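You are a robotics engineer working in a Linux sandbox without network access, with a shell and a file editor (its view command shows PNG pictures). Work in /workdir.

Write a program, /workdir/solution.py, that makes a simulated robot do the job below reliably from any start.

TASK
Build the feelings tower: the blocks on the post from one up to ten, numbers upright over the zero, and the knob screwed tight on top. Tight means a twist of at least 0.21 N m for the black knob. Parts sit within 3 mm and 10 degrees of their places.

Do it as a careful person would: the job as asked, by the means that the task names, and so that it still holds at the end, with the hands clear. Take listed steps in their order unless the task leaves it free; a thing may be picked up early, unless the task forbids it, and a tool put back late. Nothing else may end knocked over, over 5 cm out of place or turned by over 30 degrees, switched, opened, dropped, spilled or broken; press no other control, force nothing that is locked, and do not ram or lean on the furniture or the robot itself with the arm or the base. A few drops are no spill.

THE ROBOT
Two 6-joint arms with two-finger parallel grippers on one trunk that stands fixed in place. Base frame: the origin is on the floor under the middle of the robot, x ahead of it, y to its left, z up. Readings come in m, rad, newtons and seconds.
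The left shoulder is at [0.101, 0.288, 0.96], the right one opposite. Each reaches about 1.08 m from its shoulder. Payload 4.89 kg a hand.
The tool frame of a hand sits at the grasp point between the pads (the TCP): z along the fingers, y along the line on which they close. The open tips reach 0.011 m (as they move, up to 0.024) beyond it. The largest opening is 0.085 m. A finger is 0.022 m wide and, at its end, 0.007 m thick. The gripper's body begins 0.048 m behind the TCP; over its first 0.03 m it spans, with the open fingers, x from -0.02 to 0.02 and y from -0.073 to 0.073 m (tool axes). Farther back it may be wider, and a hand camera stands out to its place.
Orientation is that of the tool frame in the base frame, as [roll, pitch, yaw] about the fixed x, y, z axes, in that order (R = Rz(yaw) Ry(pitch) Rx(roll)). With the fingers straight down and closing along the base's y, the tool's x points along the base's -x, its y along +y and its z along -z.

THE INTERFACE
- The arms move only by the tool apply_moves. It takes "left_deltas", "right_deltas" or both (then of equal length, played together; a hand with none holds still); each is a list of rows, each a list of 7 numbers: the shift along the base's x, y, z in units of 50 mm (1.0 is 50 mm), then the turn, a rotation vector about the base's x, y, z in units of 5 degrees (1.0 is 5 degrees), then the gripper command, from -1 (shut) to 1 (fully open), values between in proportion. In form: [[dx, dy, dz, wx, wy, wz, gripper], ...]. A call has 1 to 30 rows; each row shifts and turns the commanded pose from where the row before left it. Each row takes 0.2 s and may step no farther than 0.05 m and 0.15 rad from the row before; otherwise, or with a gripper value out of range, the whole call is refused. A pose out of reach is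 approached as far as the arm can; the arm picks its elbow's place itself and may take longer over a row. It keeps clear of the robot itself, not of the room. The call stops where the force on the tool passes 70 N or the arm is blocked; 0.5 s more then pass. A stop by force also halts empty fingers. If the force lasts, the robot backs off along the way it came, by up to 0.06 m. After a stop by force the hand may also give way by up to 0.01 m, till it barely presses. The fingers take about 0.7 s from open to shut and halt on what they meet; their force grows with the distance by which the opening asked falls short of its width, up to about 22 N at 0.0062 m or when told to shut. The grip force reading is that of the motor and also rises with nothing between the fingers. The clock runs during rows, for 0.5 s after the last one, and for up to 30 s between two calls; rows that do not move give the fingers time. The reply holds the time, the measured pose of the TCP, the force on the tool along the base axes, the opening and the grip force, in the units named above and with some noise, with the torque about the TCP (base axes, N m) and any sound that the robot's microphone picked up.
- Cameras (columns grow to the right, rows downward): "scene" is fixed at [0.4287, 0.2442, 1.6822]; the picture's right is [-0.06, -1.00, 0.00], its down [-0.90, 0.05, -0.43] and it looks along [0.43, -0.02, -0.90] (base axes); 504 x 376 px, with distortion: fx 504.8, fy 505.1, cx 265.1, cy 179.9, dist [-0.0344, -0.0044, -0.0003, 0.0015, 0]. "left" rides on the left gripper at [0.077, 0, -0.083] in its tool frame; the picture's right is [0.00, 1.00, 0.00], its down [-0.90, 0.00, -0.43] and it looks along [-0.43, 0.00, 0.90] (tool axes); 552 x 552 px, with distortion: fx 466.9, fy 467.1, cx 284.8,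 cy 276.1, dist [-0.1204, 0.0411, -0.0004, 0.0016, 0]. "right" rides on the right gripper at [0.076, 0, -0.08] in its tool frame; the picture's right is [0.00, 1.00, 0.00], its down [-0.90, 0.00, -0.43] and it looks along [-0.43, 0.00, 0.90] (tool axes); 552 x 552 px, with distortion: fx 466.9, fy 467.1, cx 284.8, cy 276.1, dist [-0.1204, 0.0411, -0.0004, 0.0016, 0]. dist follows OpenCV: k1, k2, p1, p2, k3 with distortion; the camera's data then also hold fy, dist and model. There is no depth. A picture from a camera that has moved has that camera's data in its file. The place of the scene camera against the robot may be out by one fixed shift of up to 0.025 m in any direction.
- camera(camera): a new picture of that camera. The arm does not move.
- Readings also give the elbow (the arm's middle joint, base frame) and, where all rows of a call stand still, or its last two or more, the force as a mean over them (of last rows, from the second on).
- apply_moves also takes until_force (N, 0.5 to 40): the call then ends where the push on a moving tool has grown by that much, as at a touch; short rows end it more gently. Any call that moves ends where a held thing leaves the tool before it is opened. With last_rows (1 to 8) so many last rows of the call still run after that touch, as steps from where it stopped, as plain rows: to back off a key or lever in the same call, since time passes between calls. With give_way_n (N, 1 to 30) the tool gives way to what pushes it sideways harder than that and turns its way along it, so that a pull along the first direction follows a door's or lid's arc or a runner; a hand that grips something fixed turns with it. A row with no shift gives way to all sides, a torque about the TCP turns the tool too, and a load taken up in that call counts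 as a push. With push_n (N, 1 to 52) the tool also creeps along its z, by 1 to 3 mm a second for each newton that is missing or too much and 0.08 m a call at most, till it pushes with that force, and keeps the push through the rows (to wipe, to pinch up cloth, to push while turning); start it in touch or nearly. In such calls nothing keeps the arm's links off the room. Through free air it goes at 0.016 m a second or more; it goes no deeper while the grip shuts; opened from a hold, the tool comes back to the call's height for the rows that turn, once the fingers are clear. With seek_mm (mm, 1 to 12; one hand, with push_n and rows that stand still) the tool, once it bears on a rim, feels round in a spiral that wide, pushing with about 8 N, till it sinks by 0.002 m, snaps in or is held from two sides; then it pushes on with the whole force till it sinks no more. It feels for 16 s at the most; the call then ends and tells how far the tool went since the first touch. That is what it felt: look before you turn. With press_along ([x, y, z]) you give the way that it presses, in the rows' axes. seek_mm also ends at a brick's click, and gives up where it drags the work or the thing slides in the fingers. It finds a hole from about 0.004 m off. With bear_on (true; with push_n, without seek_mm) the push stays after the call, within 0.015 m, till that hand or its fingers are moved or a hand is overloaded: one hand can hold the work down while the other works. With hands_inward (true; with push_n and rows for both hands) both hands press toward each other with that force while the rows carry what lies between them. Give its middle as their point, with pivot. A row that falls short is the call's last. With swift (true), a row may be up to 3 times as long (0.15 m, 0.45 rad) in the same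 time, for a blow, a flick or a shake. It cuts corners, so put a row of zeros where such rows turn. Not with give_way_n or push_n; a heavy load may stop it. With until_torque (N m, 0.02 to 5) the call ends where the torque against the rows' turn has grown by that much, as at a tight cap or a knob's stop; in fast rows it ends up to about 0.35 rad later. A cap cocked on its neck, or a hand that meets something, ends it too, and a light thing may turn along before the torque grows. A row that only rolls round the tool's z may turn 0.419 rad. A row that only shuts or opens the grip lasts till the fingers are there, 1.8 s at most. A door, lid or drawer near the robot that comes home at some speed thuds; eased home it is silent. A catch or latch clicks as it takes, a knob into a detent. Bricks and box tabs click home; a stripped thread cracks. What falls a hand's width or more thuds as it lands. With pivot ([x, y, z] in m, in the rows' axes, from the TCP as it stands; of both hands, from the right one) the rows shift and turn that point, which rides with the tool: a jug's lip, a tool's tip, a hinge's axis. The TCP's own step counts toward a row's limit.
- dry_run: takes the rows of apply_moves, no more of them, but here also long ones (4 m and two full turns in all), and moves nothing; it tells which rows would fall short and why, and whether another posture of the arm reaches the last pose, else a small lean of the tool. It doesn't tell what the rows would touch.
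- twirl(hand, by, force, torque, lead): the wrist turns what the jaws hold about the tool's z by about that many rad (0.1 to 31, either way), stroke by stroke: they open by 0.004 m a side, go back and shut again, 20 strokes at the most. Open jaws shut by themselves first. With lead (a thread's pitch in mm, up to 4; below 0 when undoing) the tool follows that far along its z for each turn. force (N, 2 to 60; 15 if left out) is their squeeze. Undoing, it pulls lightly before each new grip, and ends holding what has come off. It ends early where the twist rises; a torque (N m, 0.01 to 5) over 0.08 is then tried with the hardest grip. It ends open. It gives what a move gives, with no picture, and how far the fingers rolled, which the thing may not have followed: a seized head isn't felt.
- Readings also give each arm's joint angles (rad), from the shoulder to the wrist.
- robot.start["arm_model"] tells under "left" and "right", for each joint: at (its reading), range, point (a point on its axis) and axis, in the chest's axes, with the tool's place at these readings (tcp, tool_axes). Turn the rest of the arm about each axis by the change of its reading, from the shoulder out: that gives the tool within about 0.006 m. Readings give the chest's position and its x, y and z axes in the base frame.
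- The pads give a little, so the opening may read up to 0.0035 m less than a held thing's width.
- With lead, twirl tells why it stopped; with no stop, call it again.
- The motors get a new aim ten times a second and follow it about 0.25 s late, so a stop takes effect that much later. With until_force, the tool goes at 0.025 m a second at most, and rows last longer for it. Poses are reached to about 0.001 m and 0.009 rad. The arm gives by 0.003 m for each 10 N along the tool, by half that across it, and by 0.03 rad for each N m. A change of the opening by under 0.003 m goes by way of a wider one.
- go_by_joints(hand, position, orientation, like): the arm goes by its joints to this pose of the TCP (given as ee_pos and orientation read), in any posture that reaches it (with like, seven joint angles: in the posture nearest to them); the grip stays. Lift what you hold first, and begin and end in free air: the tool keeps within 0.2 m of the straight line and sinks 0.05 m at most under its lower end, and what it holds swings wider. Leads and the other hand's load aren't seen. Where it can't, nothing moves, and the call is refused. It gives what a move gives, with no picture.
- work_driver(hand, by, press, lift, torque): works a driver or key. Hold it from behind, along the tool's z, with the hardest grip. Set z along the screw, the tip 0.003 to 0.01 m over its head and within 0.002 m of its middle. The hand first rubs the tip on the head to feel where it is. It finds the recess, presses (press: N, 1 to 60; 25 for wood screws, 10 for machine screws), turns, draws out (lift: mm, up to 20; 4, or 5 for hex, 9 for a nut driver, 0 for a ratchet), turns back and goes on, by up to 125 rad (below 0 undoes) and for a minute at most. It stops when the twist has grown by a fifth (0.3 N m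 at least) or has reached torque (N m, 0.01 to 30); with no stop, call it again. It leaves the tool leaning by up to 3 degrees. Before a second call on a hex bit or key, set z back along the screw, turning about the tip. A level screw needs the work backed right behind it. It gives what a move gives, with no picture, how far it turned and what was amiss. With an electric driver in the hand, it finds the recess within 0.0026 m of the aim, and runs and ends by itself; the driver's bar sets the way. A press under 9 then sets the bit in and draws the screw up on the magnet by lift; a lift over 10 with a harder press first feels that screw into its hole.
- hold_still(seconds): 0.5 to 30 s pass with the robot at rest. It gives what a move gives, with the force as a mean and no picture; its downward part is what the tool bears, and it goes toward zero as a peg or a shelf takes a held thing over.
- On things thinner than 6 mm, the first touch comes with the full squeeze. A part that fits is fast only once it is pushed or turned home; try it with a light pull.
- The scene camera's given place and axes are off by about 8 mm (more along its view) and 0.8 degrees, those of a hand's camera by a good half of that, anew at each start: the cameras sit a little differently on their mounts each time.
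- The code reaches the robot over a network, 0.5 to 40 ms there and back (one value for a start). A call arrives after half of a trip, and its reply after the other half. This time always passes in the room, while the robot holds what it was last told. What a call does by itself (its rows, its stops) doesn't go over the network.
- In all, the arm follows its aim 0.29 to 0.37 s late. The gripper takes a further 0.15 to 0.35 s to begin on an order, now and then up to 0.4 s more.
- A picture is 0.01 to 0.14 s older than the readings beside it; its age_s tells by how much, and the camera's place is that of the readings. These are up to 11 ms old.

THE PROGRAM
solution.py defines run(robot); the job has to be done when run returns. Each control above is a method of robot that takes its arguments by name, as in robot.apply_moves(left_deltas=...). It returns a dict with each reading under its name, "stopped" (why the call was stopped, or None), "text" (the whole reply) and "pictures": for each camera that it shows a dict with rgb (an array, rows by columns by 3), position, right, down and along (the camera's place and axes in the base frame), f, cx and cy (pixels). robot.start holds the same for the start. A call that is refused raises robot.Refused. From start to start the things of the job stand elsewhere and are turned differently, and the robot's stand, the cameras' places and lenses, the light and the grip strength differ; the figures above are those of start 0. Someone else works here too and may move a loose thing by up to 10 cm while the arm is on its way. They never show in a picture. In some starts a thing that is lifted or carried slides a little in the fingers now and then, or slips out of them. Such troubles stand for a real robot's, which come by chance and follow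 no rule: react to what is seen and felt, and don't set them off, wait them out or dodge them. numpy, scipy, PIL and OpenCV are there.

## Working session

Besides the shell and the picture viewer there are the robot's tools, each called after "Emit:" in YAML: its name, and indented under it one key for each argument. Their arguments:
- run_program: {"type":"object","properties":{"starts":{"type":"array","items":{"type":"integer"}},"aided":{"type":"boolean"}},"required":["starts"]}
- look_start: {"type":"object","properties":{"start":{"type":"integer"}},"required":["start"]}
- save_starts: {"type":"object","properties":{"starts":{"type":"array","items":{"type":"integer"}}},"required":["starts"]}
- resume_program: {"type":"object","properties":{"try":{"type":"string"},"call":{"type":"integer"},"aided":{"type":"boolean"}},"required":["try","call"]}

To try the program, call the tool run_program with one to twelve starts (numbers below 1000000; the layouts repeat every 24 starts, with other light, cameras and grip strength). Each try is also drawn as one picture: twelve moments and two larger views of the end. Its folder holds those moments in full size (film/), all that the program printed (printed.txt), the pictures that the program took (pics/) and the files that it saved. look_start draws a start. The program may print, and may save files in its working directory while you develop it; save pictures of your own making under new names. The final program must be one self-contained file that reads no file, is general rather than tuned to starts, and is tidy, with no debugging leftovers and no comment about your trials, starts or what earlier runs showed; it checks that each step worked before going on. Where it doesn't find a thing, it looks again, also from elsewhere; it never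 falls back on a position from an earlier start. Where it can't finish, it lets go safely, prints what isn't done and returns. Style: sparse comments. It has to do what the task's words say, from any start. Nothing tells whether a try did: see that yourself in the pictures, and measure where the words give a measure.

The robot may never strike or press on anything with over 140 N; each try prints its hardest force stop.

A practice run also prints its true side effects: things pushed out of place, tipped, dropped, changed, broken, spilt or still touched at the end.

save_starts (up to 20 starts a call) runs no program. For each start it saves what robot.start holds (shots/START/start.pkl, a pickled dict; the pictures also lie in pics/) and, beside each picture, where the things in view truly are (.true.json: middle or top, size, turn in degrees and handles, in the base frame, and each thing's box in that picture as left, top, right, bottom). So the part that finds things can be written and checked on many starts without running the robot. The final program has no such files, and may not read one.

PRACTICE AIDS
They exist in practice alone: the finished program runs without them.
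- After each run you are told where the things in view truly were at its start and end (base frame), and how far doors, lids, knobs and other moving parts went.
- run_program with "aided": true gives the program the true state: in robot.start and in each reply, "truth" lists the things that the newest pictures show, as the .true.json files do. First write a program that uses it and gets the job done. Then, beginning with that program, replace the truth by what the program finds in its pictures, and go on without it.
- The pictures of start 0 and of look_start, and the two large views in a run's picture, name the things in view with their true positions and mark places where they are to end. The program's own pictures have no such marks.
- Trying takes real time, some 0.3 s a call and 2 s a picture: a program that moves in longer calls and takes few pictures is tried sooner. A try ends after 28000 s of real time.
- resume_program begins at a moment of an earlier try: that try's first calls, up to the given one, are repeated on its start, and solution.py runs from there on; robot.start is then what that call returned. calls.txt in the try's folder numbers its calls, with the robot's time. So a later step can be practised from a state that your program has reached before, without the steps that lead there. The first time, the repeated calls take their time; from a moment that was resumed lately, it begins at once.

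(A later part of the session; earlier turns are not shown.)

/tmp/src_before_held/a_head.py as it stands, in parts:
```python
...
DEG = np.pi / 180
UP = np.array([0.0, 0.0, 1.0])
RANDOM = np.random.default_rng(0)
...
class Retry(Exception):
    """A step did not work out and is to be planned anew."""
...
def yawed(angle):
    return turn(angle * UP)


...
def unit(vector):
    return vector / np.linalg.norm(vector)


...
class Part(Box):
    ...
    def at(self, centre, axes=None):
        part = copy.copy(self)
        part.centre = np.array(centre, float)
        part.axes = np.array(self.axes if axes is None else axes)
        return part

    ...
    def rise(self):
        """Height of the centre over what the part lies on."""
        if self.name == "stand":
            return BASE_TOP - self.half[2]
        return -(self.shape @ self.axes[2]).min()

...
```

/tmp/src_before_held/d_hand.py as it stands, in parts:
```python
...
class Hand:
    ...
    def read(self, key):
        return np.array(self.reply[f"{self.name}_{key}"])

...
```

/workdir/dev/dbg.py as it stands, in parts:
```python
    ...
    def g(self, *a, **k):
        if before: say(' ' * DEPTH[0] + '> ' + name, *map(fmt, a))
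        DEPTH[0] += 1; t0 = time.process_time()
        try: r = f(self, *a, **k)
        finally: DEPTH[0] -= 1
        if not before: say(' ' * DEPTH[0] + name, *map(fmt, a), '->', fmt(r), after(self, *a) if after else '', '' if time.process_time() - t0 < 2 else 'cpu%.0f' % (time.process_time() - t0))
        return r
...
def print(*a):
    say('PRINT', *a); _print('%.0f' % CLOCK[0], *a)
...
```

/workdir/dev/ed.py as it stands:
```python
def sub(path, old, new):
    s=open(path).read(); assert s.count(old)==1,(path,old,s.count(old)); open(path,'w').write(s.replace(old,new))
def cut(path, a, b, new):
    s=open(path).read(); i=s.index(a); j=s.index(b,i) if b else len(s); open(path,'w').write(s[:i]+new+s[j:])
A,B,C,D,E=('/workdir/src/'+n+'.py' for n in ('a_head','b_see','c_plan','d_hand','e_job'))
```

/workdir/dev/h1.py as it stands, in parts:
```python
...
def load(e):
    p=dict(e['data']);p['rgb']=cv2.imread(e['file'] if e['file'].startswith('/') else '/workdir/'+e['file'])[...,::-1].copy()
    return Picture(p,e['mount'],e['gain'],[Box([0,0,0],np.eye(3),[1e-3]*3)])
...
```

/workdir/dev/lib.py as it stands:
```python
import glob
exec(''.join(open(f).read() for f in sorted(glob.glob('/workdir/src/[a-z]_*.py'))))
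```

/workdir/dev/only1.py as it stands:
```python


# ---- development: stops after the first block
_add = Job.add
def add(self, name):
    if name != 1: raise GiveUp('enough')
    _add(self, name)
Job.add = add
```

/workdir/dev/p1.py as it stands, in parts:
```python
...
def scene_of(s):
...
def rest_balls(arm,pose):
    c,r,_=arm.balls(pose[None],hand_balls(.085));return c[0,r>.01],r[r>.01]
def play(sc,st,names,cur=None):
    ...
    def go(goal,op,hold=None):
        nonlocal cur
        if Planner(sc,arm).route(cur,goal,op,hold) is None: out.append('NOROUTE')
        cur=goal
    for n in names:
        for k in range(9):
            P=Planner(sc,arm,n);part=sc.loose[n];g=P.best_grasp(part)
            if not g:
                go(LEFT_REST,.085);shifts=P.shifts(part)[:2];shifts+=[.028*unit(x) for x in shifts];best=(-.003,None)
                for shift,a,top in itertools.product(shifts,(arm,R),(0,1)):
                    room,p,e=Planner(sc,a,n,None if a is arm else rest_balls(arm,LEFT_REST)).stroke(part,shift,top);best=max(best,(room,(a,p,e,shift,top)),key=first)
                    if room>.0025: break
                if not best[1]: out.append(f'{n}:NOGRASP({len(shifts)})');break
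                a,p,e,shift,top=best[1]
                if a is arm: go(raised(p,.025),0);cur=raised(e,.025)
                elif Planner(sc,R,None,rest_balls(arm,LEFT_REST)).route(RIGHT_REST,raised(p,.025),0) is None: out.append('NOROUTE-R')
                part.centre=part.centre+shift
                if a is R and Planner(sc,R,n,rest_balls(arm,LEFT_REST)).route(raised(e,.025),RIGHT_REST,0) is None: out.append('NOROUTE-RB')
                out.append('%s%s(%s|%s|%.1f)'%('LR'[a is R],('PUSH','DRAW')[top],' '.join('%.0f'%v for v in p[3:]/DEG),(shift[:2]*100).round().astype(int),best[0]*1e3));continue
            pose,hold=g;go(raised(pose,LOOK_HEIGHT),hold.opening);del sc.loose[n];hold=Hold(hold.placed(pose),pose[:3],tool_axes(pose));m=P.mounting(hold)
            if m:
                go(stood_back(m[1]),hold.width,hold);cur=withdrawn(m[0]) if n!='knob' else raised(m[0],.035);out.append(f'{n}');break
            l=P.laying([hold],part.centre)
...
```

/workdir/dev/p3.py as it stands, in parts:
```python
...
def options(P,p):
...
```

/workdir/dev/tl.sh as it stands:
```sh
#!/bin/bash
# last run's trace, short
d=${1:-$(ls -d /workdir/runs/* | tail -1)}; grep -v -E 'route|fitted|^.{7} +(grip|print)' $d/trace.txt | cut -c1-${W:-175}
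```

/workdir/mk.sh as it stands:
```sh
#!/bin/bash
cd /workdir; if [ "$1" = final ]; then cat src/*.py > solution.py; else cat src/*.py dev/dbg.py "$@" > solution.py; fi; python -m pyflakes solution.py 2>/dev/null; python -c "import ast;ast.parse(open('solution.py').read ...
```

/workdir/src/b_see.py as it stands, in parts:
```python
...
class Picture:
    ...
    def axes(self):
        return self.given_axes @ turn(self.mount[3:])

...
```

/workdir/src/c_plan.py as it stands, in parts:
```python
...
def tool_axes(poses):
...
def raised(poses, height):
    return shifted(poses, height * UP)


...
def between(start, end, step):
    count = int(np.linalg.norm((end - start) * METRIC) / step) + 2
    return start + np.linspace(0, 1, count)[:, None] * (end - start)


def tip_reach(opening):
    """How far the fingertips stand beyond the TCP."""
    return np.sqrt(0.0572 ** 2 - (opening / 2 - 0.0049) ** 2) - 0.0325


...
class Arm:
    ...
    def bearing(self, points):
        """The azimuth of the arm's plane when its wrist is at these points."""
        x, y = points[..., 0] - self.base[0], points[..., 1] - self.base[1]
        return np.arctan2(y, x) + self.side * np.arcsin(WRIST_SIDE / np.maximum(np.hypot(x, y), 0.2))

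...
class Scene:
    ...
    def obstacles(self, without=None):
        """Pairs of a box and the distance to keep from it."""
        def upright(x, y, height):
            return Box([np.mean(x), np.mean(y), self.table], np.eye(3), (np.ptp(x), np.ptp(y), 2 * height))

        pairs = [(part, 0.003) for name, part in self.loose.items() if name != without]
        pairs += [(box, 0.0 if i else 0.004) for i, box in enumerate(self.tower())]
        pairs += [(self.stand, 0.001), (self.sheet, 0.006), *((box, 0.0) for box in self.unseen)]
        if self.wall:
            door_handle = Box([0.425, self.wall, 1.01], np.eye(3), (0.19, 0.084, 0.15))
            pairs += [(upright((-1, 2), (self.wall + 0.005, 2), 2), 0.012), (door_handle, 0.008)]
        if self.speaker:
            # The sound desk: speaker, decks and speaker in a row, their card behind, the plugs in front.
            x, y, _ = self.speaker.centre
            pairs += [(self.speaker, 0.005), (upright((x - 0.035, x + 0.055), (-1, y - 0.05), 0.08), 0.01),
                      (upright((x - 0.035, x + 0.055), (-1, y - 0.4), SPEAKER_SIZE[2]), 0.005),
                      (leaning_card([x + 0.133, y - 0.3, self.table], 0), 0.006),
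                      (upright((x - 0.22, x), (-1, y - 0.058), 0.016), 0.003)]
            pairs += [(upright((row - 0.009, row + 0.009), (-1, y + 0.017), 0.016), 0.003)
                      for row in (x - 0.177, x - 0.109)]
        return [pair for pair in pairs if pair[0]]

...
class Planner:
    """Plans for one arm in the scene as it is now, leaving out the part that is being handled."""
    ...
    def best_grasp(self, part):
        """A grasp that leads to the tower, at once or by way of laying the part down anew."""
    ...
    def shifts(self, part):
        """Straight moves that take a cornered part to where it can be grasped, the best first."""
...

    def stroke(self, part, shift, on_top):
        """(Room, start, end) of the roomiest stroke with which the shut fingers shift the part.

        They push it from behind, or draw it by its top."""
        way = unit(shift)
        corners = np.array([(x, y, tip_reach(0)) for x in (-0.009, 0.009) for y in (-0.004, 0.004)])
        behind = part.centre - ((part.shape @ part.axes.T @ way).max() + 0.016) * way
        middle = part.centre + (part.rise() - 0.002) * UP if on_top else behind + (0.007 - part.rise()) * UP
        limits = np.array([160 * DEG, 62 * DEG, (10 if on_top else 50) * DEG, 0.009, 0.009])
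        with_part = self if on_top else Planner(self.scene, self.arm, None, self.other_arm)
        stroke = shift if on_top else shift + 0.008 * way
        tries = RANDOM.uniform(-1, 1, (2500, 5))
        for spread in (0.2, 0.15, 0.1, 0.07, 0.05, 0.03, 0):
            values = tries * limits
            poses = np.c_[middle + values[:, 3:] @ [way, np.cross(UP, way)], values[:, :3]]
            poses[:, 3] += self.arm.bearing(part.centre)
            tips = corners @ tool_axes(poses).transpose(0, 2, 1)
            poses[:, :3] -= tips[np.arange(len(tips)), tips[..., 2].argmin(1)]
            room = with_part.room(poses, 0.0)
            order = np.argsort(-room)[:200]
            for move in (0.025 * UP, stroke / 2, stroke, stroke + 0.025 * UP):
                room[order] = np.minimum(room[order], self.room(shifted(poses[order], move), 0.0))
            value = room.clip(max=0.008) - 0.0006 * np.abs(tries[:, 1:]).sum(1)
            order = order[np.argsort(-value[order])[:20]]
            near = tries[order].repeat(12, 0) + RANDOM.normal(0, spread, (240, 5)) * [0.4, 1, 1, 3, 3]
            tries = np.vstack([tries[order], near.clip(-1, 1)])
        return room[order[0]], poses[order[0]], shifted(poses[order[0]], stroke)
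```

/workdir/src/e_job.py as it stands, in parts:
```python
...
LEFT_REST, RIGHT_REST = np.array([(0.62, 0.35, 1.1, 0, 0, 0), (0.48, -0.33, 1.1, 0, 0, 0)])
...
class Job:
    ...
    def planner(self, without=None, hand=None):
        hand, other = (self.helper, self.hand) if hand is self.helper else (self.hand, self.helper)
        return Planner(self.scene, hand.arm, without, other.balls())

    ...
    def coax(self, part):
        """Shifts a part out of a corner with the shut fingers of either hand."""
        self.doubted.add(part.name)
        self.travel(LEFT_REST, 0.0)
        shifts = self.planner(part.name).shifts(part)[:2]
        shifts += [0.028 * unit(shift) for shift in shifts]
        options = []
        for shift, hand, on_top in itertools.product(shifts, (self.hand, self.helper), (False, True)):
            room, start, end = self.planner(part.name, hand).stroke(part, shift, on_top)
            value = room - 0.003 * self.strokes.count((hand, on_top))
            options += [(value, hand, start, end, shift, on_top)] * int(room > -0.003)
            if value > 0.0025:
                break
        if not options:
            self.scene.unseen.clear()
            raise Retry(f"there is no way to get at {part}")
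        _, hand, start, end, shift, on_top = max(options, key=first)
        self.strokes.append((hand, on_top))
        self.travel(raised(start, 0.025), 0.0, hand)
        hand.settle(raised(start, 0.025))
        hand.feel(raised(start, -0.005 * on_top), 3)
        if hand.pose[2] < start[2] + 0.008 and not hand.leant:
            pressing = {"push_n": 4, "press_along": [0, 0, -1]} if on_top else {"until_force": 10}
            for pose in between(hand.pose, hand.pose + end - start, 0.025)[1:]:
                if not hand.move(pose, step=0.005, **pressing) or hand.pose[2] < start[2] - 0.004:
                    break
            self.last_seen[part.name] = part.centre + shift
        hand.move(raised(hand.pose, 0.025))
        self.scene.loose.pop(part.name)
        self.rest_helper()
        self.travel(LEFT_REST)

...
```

```bash
cd /workdir; python - <<'EOF'
exec(open('dev/ed.py').read())
sub(C,"""            pairs += [(self.speaker, 0.005), (upright((x - 0.035, x + 0.055), (-1, y - 0.05), 0.08), 0.01),
""","""            pairs += [(self.speaker, 0.005), (upright((x - 0.036, x + 0.051), (-1, y - 0.051), 0.07), 0.005),
                      (upright((x - 0.025, x + 0.034), (-1, y - 0.06), 0.08), 0.01),
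""")
cut(C,"    def stroke(self, part, shift, on_top):",None,
'''    def stroke(self, part, shift, on_top):
        """(Merit, start, end) of the best stroke that takes the part some way along the shift.

        The shut fingers push it from behind, or draw it by its top. The merit is below zero if there is no room."""
        way = unit(shift)
        corners = np.array([(x, y, tip_reach(0)) for x in (-0.009, 0.009) for y in (-0.004, 0.004)])
        rear = part.centre - (part.shape @ part.axes.T @ way).max() * way
        middle = part.centre + (part.rise() - 0.002) * UP if on_top else rear - 0.016 * way + (0.007 - part.rise()) * UP
        limits = np.array([160 * DEG, 62 * DEG, (10 if on_top else 50) * DEG, 0.009, 0.009])
        with_part = self if on_top else Planner(self.scene, self.arm, None, self.other_arm)
        lengths = np.geomspace(0.012, np.linalg.norm(shift), 5)[:, None]
        tries = RANDOM.uniform(-1, 1, (2500, 5))
        for spread in (0.2, 0.15, 0.1, 0.07, 0.05, 0.03, 0):
            values = tries * limits
            poses = np.c_[middle + values[:, 3:] @ [way, np.cross(UP, way)], values[:, :3]]
            poses[:, 3] += self.arm.bearing(part.centre)
            tips = corners @ tool_axes(poses).transpose(0, 2, 1)
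            poses[:, :3] -= tips[np.arange(len(tips)), tips[..., 2].argmin(1)]
            gaps = ((rear - poses[:, None, :3] - tips) @ way).min(1) * (not on_top)
            room = with_part.room(poses, 0.0)
            kept = np.argsort(-room)[:150]
            stops = poses[kept] + np.r_[[0 * gaps], gaps + lengths][:, kept, None] * np.r_[way, 0, 0, 0]
            rooms = [np.minimum(self.room(stop, 0.0), self.room(raised(stop, 0.025), 0.0)) for stop in stops]
            rooms = np.minimum.accumulate([room[kept], *rooms])[2:].clip(max=0.006) + 0.003
            merits = rooms * np.where(rooms > 0, 1 + lengths / 0.03, 1)
            order = np.argsort(0.0006 * np.abs(tries[kept, 1:]).sum(1) - merits.max(0))[:20]
            near = tries[kept[order]].repeat(12, 0) + RANDOM.normal(0, spread, (240, 5)) * [0.4, 1, 1, 3, 3]
            tries = np.vstack([tries[kept[order]], near.clip(-1, 1)])
        best = order[0]
        return merits[:, best].max(), stops[0, best], stops[1 + merits[:, best].argmax(), best]
''')
cut(E,"        shifts = self.planner(part.name).shifts(part)[:2]","        self.strokes.append((hand, on_top))",
'''        options = []
        for shift, hand, on_top in itertools.product(self.planner(part.name).shifts(part)[:3],
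                                                     (self.hand, self.helper), (False, True)):
            merit, start, end = self.planner(part.name, hand).stroke(part, shift, on_top)
            options.append((merit / (1 + self.strokes.count((hand, on_top))), hand, start, end, on_top))
            if options[-1][0] > 0.012:
                break
        merit, hand, start, end, on_top = max(options, key=first, default=[0] * 5)
        if merit <= 0:
            self.scene.unseen.clear()
            raise Retry(f"there is no way to get at {part}")
''')
sub(E,"self.last_seen[part.name] = part.centre + shift","self.last_seen[part.name] = part.centre + (end - start)[:3]")
EOF
sed -n '/def coax/,/def let_go/p' src/e_job.py
cat > /tmp/s5.py <<'EOF'
import sys;sys.path.insert(0,'dev')
from p1 import *
sys.path.insert(0,'/tmp'); from s4 import why,stretch
st=pickle.load(open('shots/4/start.pkl','rb'))
sc=scene_of(4);sc.speaker.centre[:2]=[.859,-.036];L,R=Arm(st,'left'),Arm(st,'right')
cases=(([.942,-.02],15),([.940,-.005],4),([.937,.005],4),([.935,.015],0),([.93,.025],8),([.93,.04],8))
for cen,yaw in cases[int(sys.argv[1])::2]:
    part=sc.loose[1]=sc.loose[1].at([*cen,.739],yawed(yaw*DEG));P=Planner(sc,L,1);g=P.best_grasp(part)
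    print('==',cen,g and (g[0][3:]/DEG).round())
    t0=time.time()
    for shift in P.shifts(part)[:3]:
      for arm in (L,R):
        for top in (0,1):
            P=Planner(sc,arm,1,None if arm is L else rest_balls(L,LEFT_REST));m,p,e=P.stroke(part,shift,top)
            if m>0: print((shift[:2]*100).round(),'LR'[arm is R],('push','draw')[top],'merit %.1f'%(m*1e3),'len %.0f'%(np.linalg.norm(e-p)*1e3),'room %.1f'%(1e3*P.room(between(p,e,.005),0).min()),(p[3:]/DEG).round(),flush=True)
    print('t',round(time.time()-t0))
EOF
export OMP_NUM_THREADS=1; (python /tmp/s5.py 0 > /tmp/pa.txt 2>&1 & python /tmp/s5.py 1 > /tmp/pb.txt 2>&1; wait); cat /tmp/pa.txt /tmp/pb.txt
```

```text
    def coax(self, part):
        """Shifts a part out of a corner with the shut fingers of either hand."""
        self.doubted.add(part.name)
        self.travel(LEFT_REST, 0.0)
        options = []
        for shift, hand, on_top in itertools.product(self.planner(part.name).shifts(part)[:3],
                                                     (self.hand, self.helper), (False, True)):
            merit, start, end = self.planner(part.name, hand).stroke(part, shift, on_top)
            options.append((merit / (1 + self.strokes.count((hand, on_top))), hand, start, end, on_top))
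            if options[-1][0] > 0.012:
                break
        merit, hand, start, end, on_top = max(options, key=first, default=[0] * 5)
        if merit <= 0:
            self.scene.unseen.clear()
            raise Retry(f"there is no way to get at {part}")
        self.strokes.append((hand, on_top))
        self.travel(raised(start, 0.025), 0.0, hand)
        hand.settle(raised(start, 0.025))
        hand.feel(raised(start, -0.005 * on_top), 3)
        if hand.pose[2] < start[2] + 0.008 and not hand.leant:
            pressing = {"push_n": 4, "press_along": [0, 0, -1]} if on_top else {"until_force": 10}
            for pose in between(hand.pose, hand.pose + end - start, 0.025)[1:]:
                if not hand.move(pose, step=0.005, **pressing) or hand.pose[2] < start[2] - 0.004:
                    break
            self.last_seen[part.name] = part.centre + (end - start)[:3]
        hand.move(raised(hand.pose, 0.025))
        self.scene.loose.pop(part.name)
        self.rest_helper()
        self.travel(LEFT_REST)

    def let_go(self, then):
base [0.060368 0.419876 0.9601  ] [ 0.060032 -0.420124  0.9601  ] sheet [0.97170905 0.23667466 0.73      ] -0.5729386976835024
== [0.942, -0.02] None
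[-2.  8.] R push merit 9.9 len 21 room 4.1 [ -8.  -9. -40.]
[-3. 10.] R push merit 10.3 len 23 room 4.3 [ -4.  -7. -38.]
[-5.  9.] R push merit 7.9 len 13 room 2.7 [ -5.  -1. -32.]
t 44
== [0.937, 0.005] None
[-2.  8.] L draw merit 10.7 len 19 room 3.5 [ 89. -24.  -1.]
[-2.  8.] R push merit 1.4 len 12 room -2.0 [ -5. -12. -48.]
[-3.  5.] L draw merit 5.3 len 12 room 0.8 [109. -25.  -9.]
[-3.  5.] R push merit 3.7 len 21 room -0.4 [-142.  -26.   20.]
[-3.  5.] R draw merit 0.4 len 12 room -2.7 [141. -61.   2.]
[-2.  6.] L draw merit 8.7 len 18 room 2.4 [ 98. -24.  -3.]
[-2.  6.] R push merit 2.1 len 15 room -0.7 [-142.  -23.   21.]
[-2.  6.] R draw merit 1.2 len 12 room -2.2 [138. -59.   5.]
t 40
== [0.93, 0.025] None
[-2.  3.] L draw merit 21.0 len 40 room 6.0 [144. -54.   7.]
[-2.  3.] R draw merit 21.0 len 40 room 6.4 [149. -56.   3.]
[-1.  4.] L draw merit 18.3 len 40 room 4.8 [ 89. -19.  -1.]
[-1.  4.] R draw merit 17.9 len 30 room 6.7 [151. -58.   0.]
[-3.  3.] L draw merit 21.0 len 40 room 7.3 [143. -54.   3.]
[-3.  3.] R draw merit 21.0 len 40 room 6.3 [145. -58.   2.]
t 41
base [0.060368 0.419876 0.9601  ] [ 0.060032 -0.420124  0.9601  ] sheet [0.97170905 0.23667466 0.73      ] -0.5729386976835024
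== [0.94, -0.005] None
[-2.  8.] L draw merit 1.0 len 12 room -2.3 [ 77. -27.   8.]
[-2.  8.] R push merit 6.0 len 13 room 1.3 [ -8. -12. -45.]
[-4.  7.] L draw merit 2.0 len 12 room -1.6 [-90.  28.   0.]
[-4.  7.] R push merit 7.1 len 11 room 2.1 [-10. -12. -44.]
[-3.  5.] R push merit 6.1 len 12 room 1.4 [ -6.  -6. -40.]
t 44
== [0.935, 0.015] None
[-4.  4.] L draw merit 18.4 len 60 room 3.1 [133. -56.   9.]
[-4.  4.] R draw merit 22.4 len 60 room 4.5 [147. -58.   1.]
[-2.  6.] L draw merit 9.9 len 18 room 3.2 [119. -20.  -9.]
[-2.  6.] R push merit 0.4 len 19 room -2.7 [-141.  -25.   24.]
[-2.  6.] R draw merit 11.6 len 18 room 4.3 [140. -59.   5.]
[-3.  5.] L draw merit 11.9 len 27 room 3.3 [143. -56.   4.]
[-3.  5.] R draw merit 13.7 len 27 room 4.2 [144. -61.   0.]
t 42
== [0.93, 0.04] None
[-2.  3.] L draw merit 21.0 len 40 room 7.2 [145. -51.   8.]
[-2.  3.] R draw merit 21.0 len 40 room 8.3 [151. -55.   4.]
[-1.  4.] L push merit 0.4 len 31 room -2.7 [-109.   24.  -50.]
[-1.  4.] L draw merit 21.0 len 40 room 7.6 [-86.  15.   1.]
[-1.  4.] R draw merit 21.0 len 40 room 6.2 [144. -57.  10.]
[-3.  3.] L draw merit 21.0 len 40 room 6.9 [106. -61.  -2.]
[-3.  3.] R draw merit 21.0 len 40 room 8.7 [152. -50.   0.]
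t 40
```

```bash
cd /workdir; python - <<'EOF'
exec(open('dev/ed.py').read())
cut('dev/p1.py',"                go(LEFT_REST,.085);shifts","                if a is arm: go(raised(p,.025),0)",
'''                go(LEFT_REST,0);best=(0,None);shifts=P.shifts(part)[:3]
                for shift,a,top in itertools.product(shifts,(arm,R),(0,1)):
                    room,p,e=Planner(sc,a,n,None if a is arm else rest_balls(arm,LEFT_REST)).stroke(part,shift,top);best=max(best,(room,(a,p,e,(e-p)[:3]-.005*unit(shift)*(not top),top)),key=first)
                    if room>.012: break
                if not best[1]: out.append(f'{n}:NOGRASP({len(shifts)})');break
                a,p,e,shift,top=best[1]
''')
EOF
cat > /tmp/mo.py <<'EOF'
import cv2,numpy as np,glob
ims=[cv2.resize(cv2.imread(glob.glob(f'/workdir/shots/{s}/pics/*scene.png')[0])[90:290,284:504],None,fx=1.1,fy=1.1) for s in range(24)]
cv2.imwrite('/tmp/mo.png',np.vstack([np.hstack(ims[i:i+6]) for i in range(0,24,6)]))
EOF
python /tmp/mo.py; ./mk.sh dev/only1.py
```

```text
(no output)
```

View /tmp/mo.png

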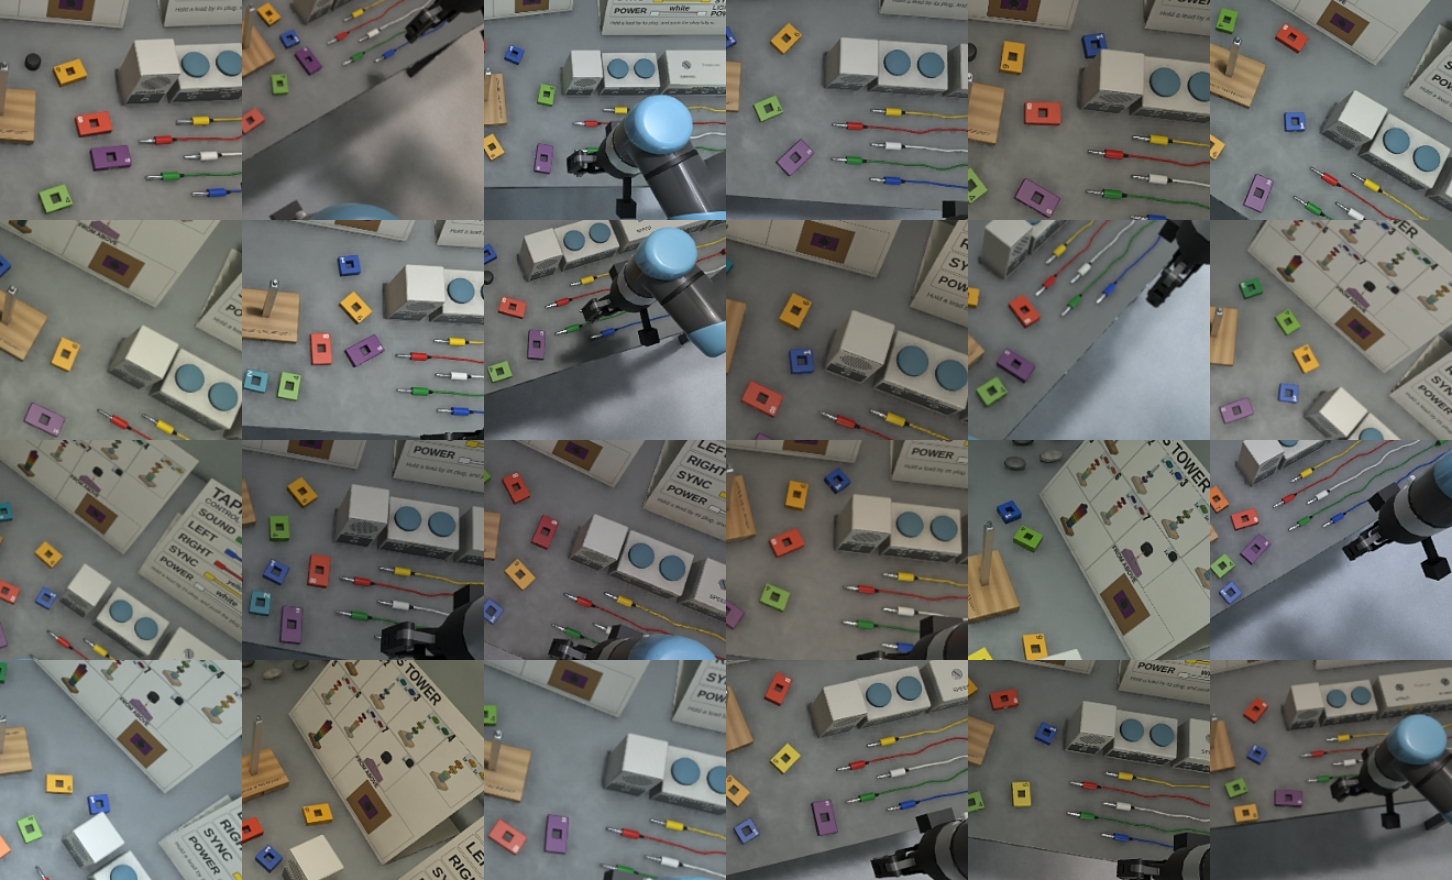

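Emit:
run_program:
  starts: [4,28,52,15,18]
  aided: true

```text
start 4: the program ran to its end; ended at 682 s after 155 calls; force stops 0; side effects: none; picture: runs/025_start4/film.png
truly, at the start (base frame, m): tower stand middle [0.793, 0.202, 0.839], turned -94.0 degrees; number one block middle [0.941, -0.02, 0.739], turned 15.0 degrees; number two block middle [0.723, 0.438, 0.739], turned 158.0 degrees; number three block middle [0.905, 0.308, 0.739], turned 104.0 degrees; number four block middle [0.666, 0.176, 0.739], turned -137.0 degrees; number five block middle [0.875, 0.498, 0.739], turned -72.0 degrees; number six block middle [0.9, 0.125, 0.739], turned 177.0 degrees; number seven block middle [0.725, 0.344, 0.739], turned -121.0 degrees; number eight block middle [0.804, 0.065, 0.739], turned 95.0 degrees; number nine block middle [0.826, 0.338, 0.739], turned -76.0 degrees; number ten block middle [0.658, 0.063, 0.739], turned -114.0 degrees; black knob middle [0.901, 0.205, 0.741], turned 136.0 degrees; blue plug middle [0.646, -0.128, 0.737], turned 0.0 degrees; green plug middle [0.68, -0.052, 0.737], turned 0.0 degrees; white plug middle [0.714, -0.128, 0.737], turned 0.0 degrees; red plug middle [0.748, -0.052, 0.737], turned 0.0 degrees
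truly, at the end (base frame, m): tower stand middle [0.793, 0.202, 0.839], turned -94.0 degrees; number one block middle [0.793, 0.202, 0.767], turned -94.0 degrees; number two block middle [0.723, 0.438, 0.739], turned 158.0 degrees; number three block middle [0.905, 0.308, 0.739], turned 104.0 degrees; number four block middle [0.666, 0.176, 0.739], turned -137.0 degrees; number five block middle [0.875, 0.498, 0.739], turned -72.0 degrees; number six block middle [0.9, 0.125, 0.739], turned 177.0 degrees; number seven block middle [0.725, 0.344, 0.739], turned -121.0 degrees; number eight block middle [0.804, 0.065, 0.739], turned 95.0 degrees; number nine block middle [0.826, 0.338, 0.739], turned -76.0 degrees; number ten block middle [0.658, 0.063, 0.739], turned -114.0 degrees; black knob middle [0.901, 0.205, 0.741], turned 136.0 degrees; blue plug middle [0.646, -0.128, 0.737], turned 0.0 degrees
677 Stopped: enough.
682 Not in place: block 2, block 3, block 4, block 5, block 6, block 7, block 8, block 9, block 10, the knob.
calls 156 cpu 474 odd 0

start 28: the program ran to its end; ended at 477 s after 127 calls; force stops 0; side effects: none; picture: runs/025_start28/film.png
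truly, at the start (base frame, m): tower stand middle [0.793, 0.202, 0.839], turned -94.0 degrees; number one block middle [0.941, -0.02, 0.739], turned 15.0 degrees; number two block middle [0.723, 0.438, 0.739], turned 158.0 degrees; number three block middle [0.905, 0.308, 0.739], turned 104.0 degrees; number four block middle [0.666, 0.176, 0.739], turned -137.0 degrees; number five block middle [0.875, 0.498, 0.739], turned -72.0 degrees; number six block middle [0.9, 0.125, 0.739], turned 177.0 degrees; number seven block middle [0.725, 0.344, 0.739], turned -121.0 degrees; number eight block middle [0.804, 0.065, 0.739], turned 95.0 degrees; number nine block middle [0.826, 0.338, 0.739], turned -76.0 degrees; number ten block middle [0.658, 0.063, 0.739], turned -114.0 degrees; black knob middle [0.901, 0.205, 0.741], turned 136.0 degrees; blue plug middle [0.646, -0.128, 0.737], turned 0.0 degrees; green plug middle [0.68, -0.052, 0.737], turned 0.0 degrees; white plug middle [0.714, -0.128, 0.737], turned 0.0 degrees; red plug middle [0.748, -0.052, 0.737], turned 0.0 degrees
truly, at the end (base frame, m): tower stand middle [0.793, 0.202, 0.839], turned -94.0 degrees; number one block middle [0.793, 0.202, 0.767], turned -95.0 degrees; number two block middle [0.723, 0.438, 0.739], turned 158.0 degrees; number three block middle [0.905, 0.308, 0.739], turned 104.0 degrees; number four block middle [0.666, 0.176, 0.739], turned -137.0 degrees; number five block middle [0.875, 0.498, 0.739], turned -72.0 degrees; number six block middle [0.9, 0.125, 0.739], turned 177.0 degrees; number seven block middle [0.725, 0.344, 0.739], turned -121.0 degrees; number eight block middle [0.804, 0.065, 0.739], turned 95.0 degrees; number nine block middle [0.826, 0.338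, 0.739], turned -76.0 degrees; number ten block middle [0.658, 0.063, 0.739], turned -114.0 degrees; black knob middle [0.901, 0.205, 0.741], turned 136.0 degrees; blue plug middle [0.646, -0.128, 0.737], turned 0.0 degrees
472 Stopped: enough.
477 Not in place: block 2, block 3, block 4, block 5, block 6, block 7, block 8, block 9, block 10, the knob.
calls 128 cpu 286 odd 0

start 52: the program ran to its end; ended at 533 s after 143 calls; force stops 0; side effects: none; picture: runs/025_start52/film.png
truly, at the start (base frame, m): tower stand middle [0.793, 0.202, 0.839], turned -94.0 degrees; number one block middle [0.941, -0.02, 0.739], turned 15.0 degrees; number two block middle [0.723, 0.438, 0.739], turned 158.0 degrees; number three block middle [0.905, 0.308, 0.739], turned 104.0 degrees; number four block middle [0.666, 0.176, 0.739], turned -137.0 degrees; number five block middle [0.875, 0.498, 0.739], turned -72.0 degrees; number six block middle [0.9, 0.125, 0.739], turned 177.0 degrees; number seven block middle [0.725, 0.344, 0.739], turned -121.0 degrees; number eight block middle [0.804, 0.065, 0.739], turned 95.0 degrees; number nine block middle [0.826, 0.338, 0.739], turned -76.0 degrees; number ten block middle [0.658, 0.063, 0.739], turned -114.0 degrees; black knob middle [0.901, 0.205, 0.741], turned 136.0 degrees; blue plug middle [0.646, -0.128, 0.737], turned 0.0 degrees; green plug middle [0.68, -0.052, 0.737], turned 0.0 degrees; white plug middle [0.714, -0.128, 0.737], turned 0.0 degrees; red plug middle [0.748, -0.052, 0.737], turned 0.0 degrees
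truly, at the end (base frame, m): tower stand middle [0.793, 0.202, 0.839], turned -94.0 degrees; number one block middle [0.793, 0.202, 0.767], turned -94.0 degrees; number two block middle [0.723, 0.438, 0.739], turned 158.0 degrees; number three block middle [0.905, 0.308, 0.739], turned 104.0 degrees; number four block middle [0.666, 0.176, 0.739], turned -137.0 degrees; number five block middle [0.875, 0.498, 0.739], turned -72.0 degrees; number six block middle [0.9, 0.125, 0.739], turned 177.0 degrees; number seven block middle [0.725, 0.344, 0.739], turned -121.0 degrees; number eight block middle [0.804, 0.065, 0.739], turned 95.0 degrees; number nine block middle [0.826, 0.338, 0.739], turned -76.0 degrees; number ten block middle [0.658, 0.063, 0.739], turned -114.0 degrees; black knob middle [0.901, 0.205, 0.741], turned 136.0 degrees; blue plug middle [0.646, -0.128, 0.737], turned 0.0 degrees
527 Stopped: enough.
533 Not in place: block 2, block 3, block 4, block 5, block 6, block 7, block 8, block 9, block 10, the knob.
calls 144 cpu 308 odd 0

start 15: the program ran to its end; ended at 105 s after 45 calls; force stops 0; side effects: none; picture: runs/025_start15/film.png
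truly, at the start (base frame, m): tower stand middle [0.875, 0.225, 0.839], turned 18.0 degrees; number one block middle [0.97, 0.002, 0.739], turned -138.0 degrees; number two block middle [0.742, 0.424, 0.739], turned -165.0 degrees; number three block middle [0.869, 0.455, 0.739], turned 30.0 degrees; number four block middle [0.711, 0.112, 0.739], turned 73.0 degrees; number five block middle [0.828, 0.352, 0.739], turned 48.0 degrees; number six block middle [0.926, 0.083, 0.739], turned -6.0 degrees; number seven block middle [0.698, 0.544, 0.739], turned -111.0 degrees; number eight block middle [0.823, 0.096, 0.739], turned 120.0 degrees; number nine block middle [0.732, 0.332, 0.739], turned -106.0 degrees; number ten block middle [0.674, 0.203, 0.739], turned 61.0 degrees; black knob middle [0.904, 0.369, 0.741], turned 48.0 degrees; green plug middle [0.68, -0.052, 0.737], turned 0.0 degrees; blue plug middle [0.646, -0.128, 0.737], turned 0.0 degrees; white plug middle [0.714, -0.128, 0.737], turned 0.0 degrees; red plug middle [0.748, -0.052, 0.737], turned 0.0 degrees
truly, at the end (base frame, m): tower stand middle [0.875, 0.225, 0.839], turned 18.0 degrees; number one block middle [0.876, 0.224, 0.767], turned 18.0 degrees; number three block middle [0.869, 0.455, 0.739], turned 30.0 degrees; number four block middle [0.711, 0.112, 0.739], turned 73.0 degrees; number five block middle [0.828, 0.352, 0.739], turned 48.0 degrees; number six block middle [0.926, 0.083, 0.739], turned -6.0 degrees; number eight block middle [0.823, 0.096, 0.739], turned 120.0 degrees; number nine block middle [0.732, 0.332, 0.739], turned -106.0 degrees; number ten block middle [0.674, 0.203, 0.739], turned 61.0 degrees; black knob middle [0.904, 0.369, 0.741], turned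 48.0 degrees; door lever middle [0.439, 0.666, 1.021], turned to -0.0 degrees (shut 0.0, open 40.0); blue plug middle [0.646, -0.128, 0.737], turned 0.0 degrees
truly, parts that move: door turns from 0 (shut) to 100 (open) degrees: 0 at the start, 0 to 0 on the way, 0 at the end; door lever turns from 0 (shut) to 40 (open) degrees: -0 at the start, -0 to -0 on the way, -0 at the end
103 Stopped: enough.
105 Not in place: block 2, block 3, block 4, block 5, block 6, block 7, block 8, block 9, block 10, the knob.
calls 46 cpu 14 odd 0

start 18: the program ran to its end; ended at 141 s after 63 calls; force stops 0; side effects: none; picture: runs/025_start18/film.png
truly, at the start (base frame, m): tower stand middle [0.811, 0.224, 0.839], turned 156.0 degrees; number one block middle [0.929, 0.019, 0.739], turned 154.0 degrees; number two block middle [0.886, 0.469, 0.739], turned 119.0 degrees; number three block middle [0.916, 0.392, 0.739], turned -131.0 degrees; number four block middle [0.777, 0.052, 0.739], turned 80.0 degrees; number five block middle [0.713, 0.434, 0.739], turned 34.0 degrees; number six block middle [0.884, 0.099, 0.739], turned -35.0 degrees; number seven block middle [0.691, 0.053, 0.739], turned -178.0 degrees; number eight block middle [0.682, 0.238, 0.739], turned -71.0 degrees; number nine block middle [0.667, 0.343, 0.739], turned 164.0 degrees; number ten block middle [0.632, -0.032, 0.739], turned 90.0 degrees; black knob middle [0.649, 0.509, 0.741], turned -82.0 degrees; green plug middle [0.68, -0.052, 0.737], turned 1.0 degrees; blue plug middle [0.646, -0.128, 0.737], turned 1.0 degrees; red plug middle [0.748, -0.052, 0.737], turned 1.0 degrees; white plug middle [0.714, -0.128, 0.737], turned 1.0 degrees
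truly, at the end (base frame, m): tower stand middle [0.811, 0.224, 0.839], turned 156.0 degrees; number one block middle [0.812, 0.225, 0.767], turned 157.0 degrees; number two block middle [0.886, 0.469, 0.739], turned 119.0 degrees; number three block middle [0.916, 0.392, 0.739], turned -131.0 degrees; number four block middle [0.777, 0.052, 0.739], turned 80.0 degrees; number five block middle [0.713, 0.434, 0.739], turned 34.0 degrees; number six block middle [0.884, 0.099, 0.739], turned -35.0 degrees; number seven block middle [0.691, 0.053, 0.739], turned -178.0 degrees; number eight block middle [0.682, 0.238, 0.739], turned -71.0 degrees; number nine block middle [0.667, 0.343, 0.739], turned 164.0 degrees; number ten block middle [0.632, -0.032, 0.739], turned 90.0 degrees; black knob middle [0.649, 0.509, 0.741], turned -82.0 degrees; blue plug middle [0.646, -0.128, 0.737], turned 1.0 degrees
104 Trying again: block 1 lies otherwise than thought
136 Stopped: enough.
141 Not in place: block 2, block 3, block 4, block 5, block 6, block 7, block 8, block 9, block 10, the knob.
calls 64 cpu 26 odd 0
```

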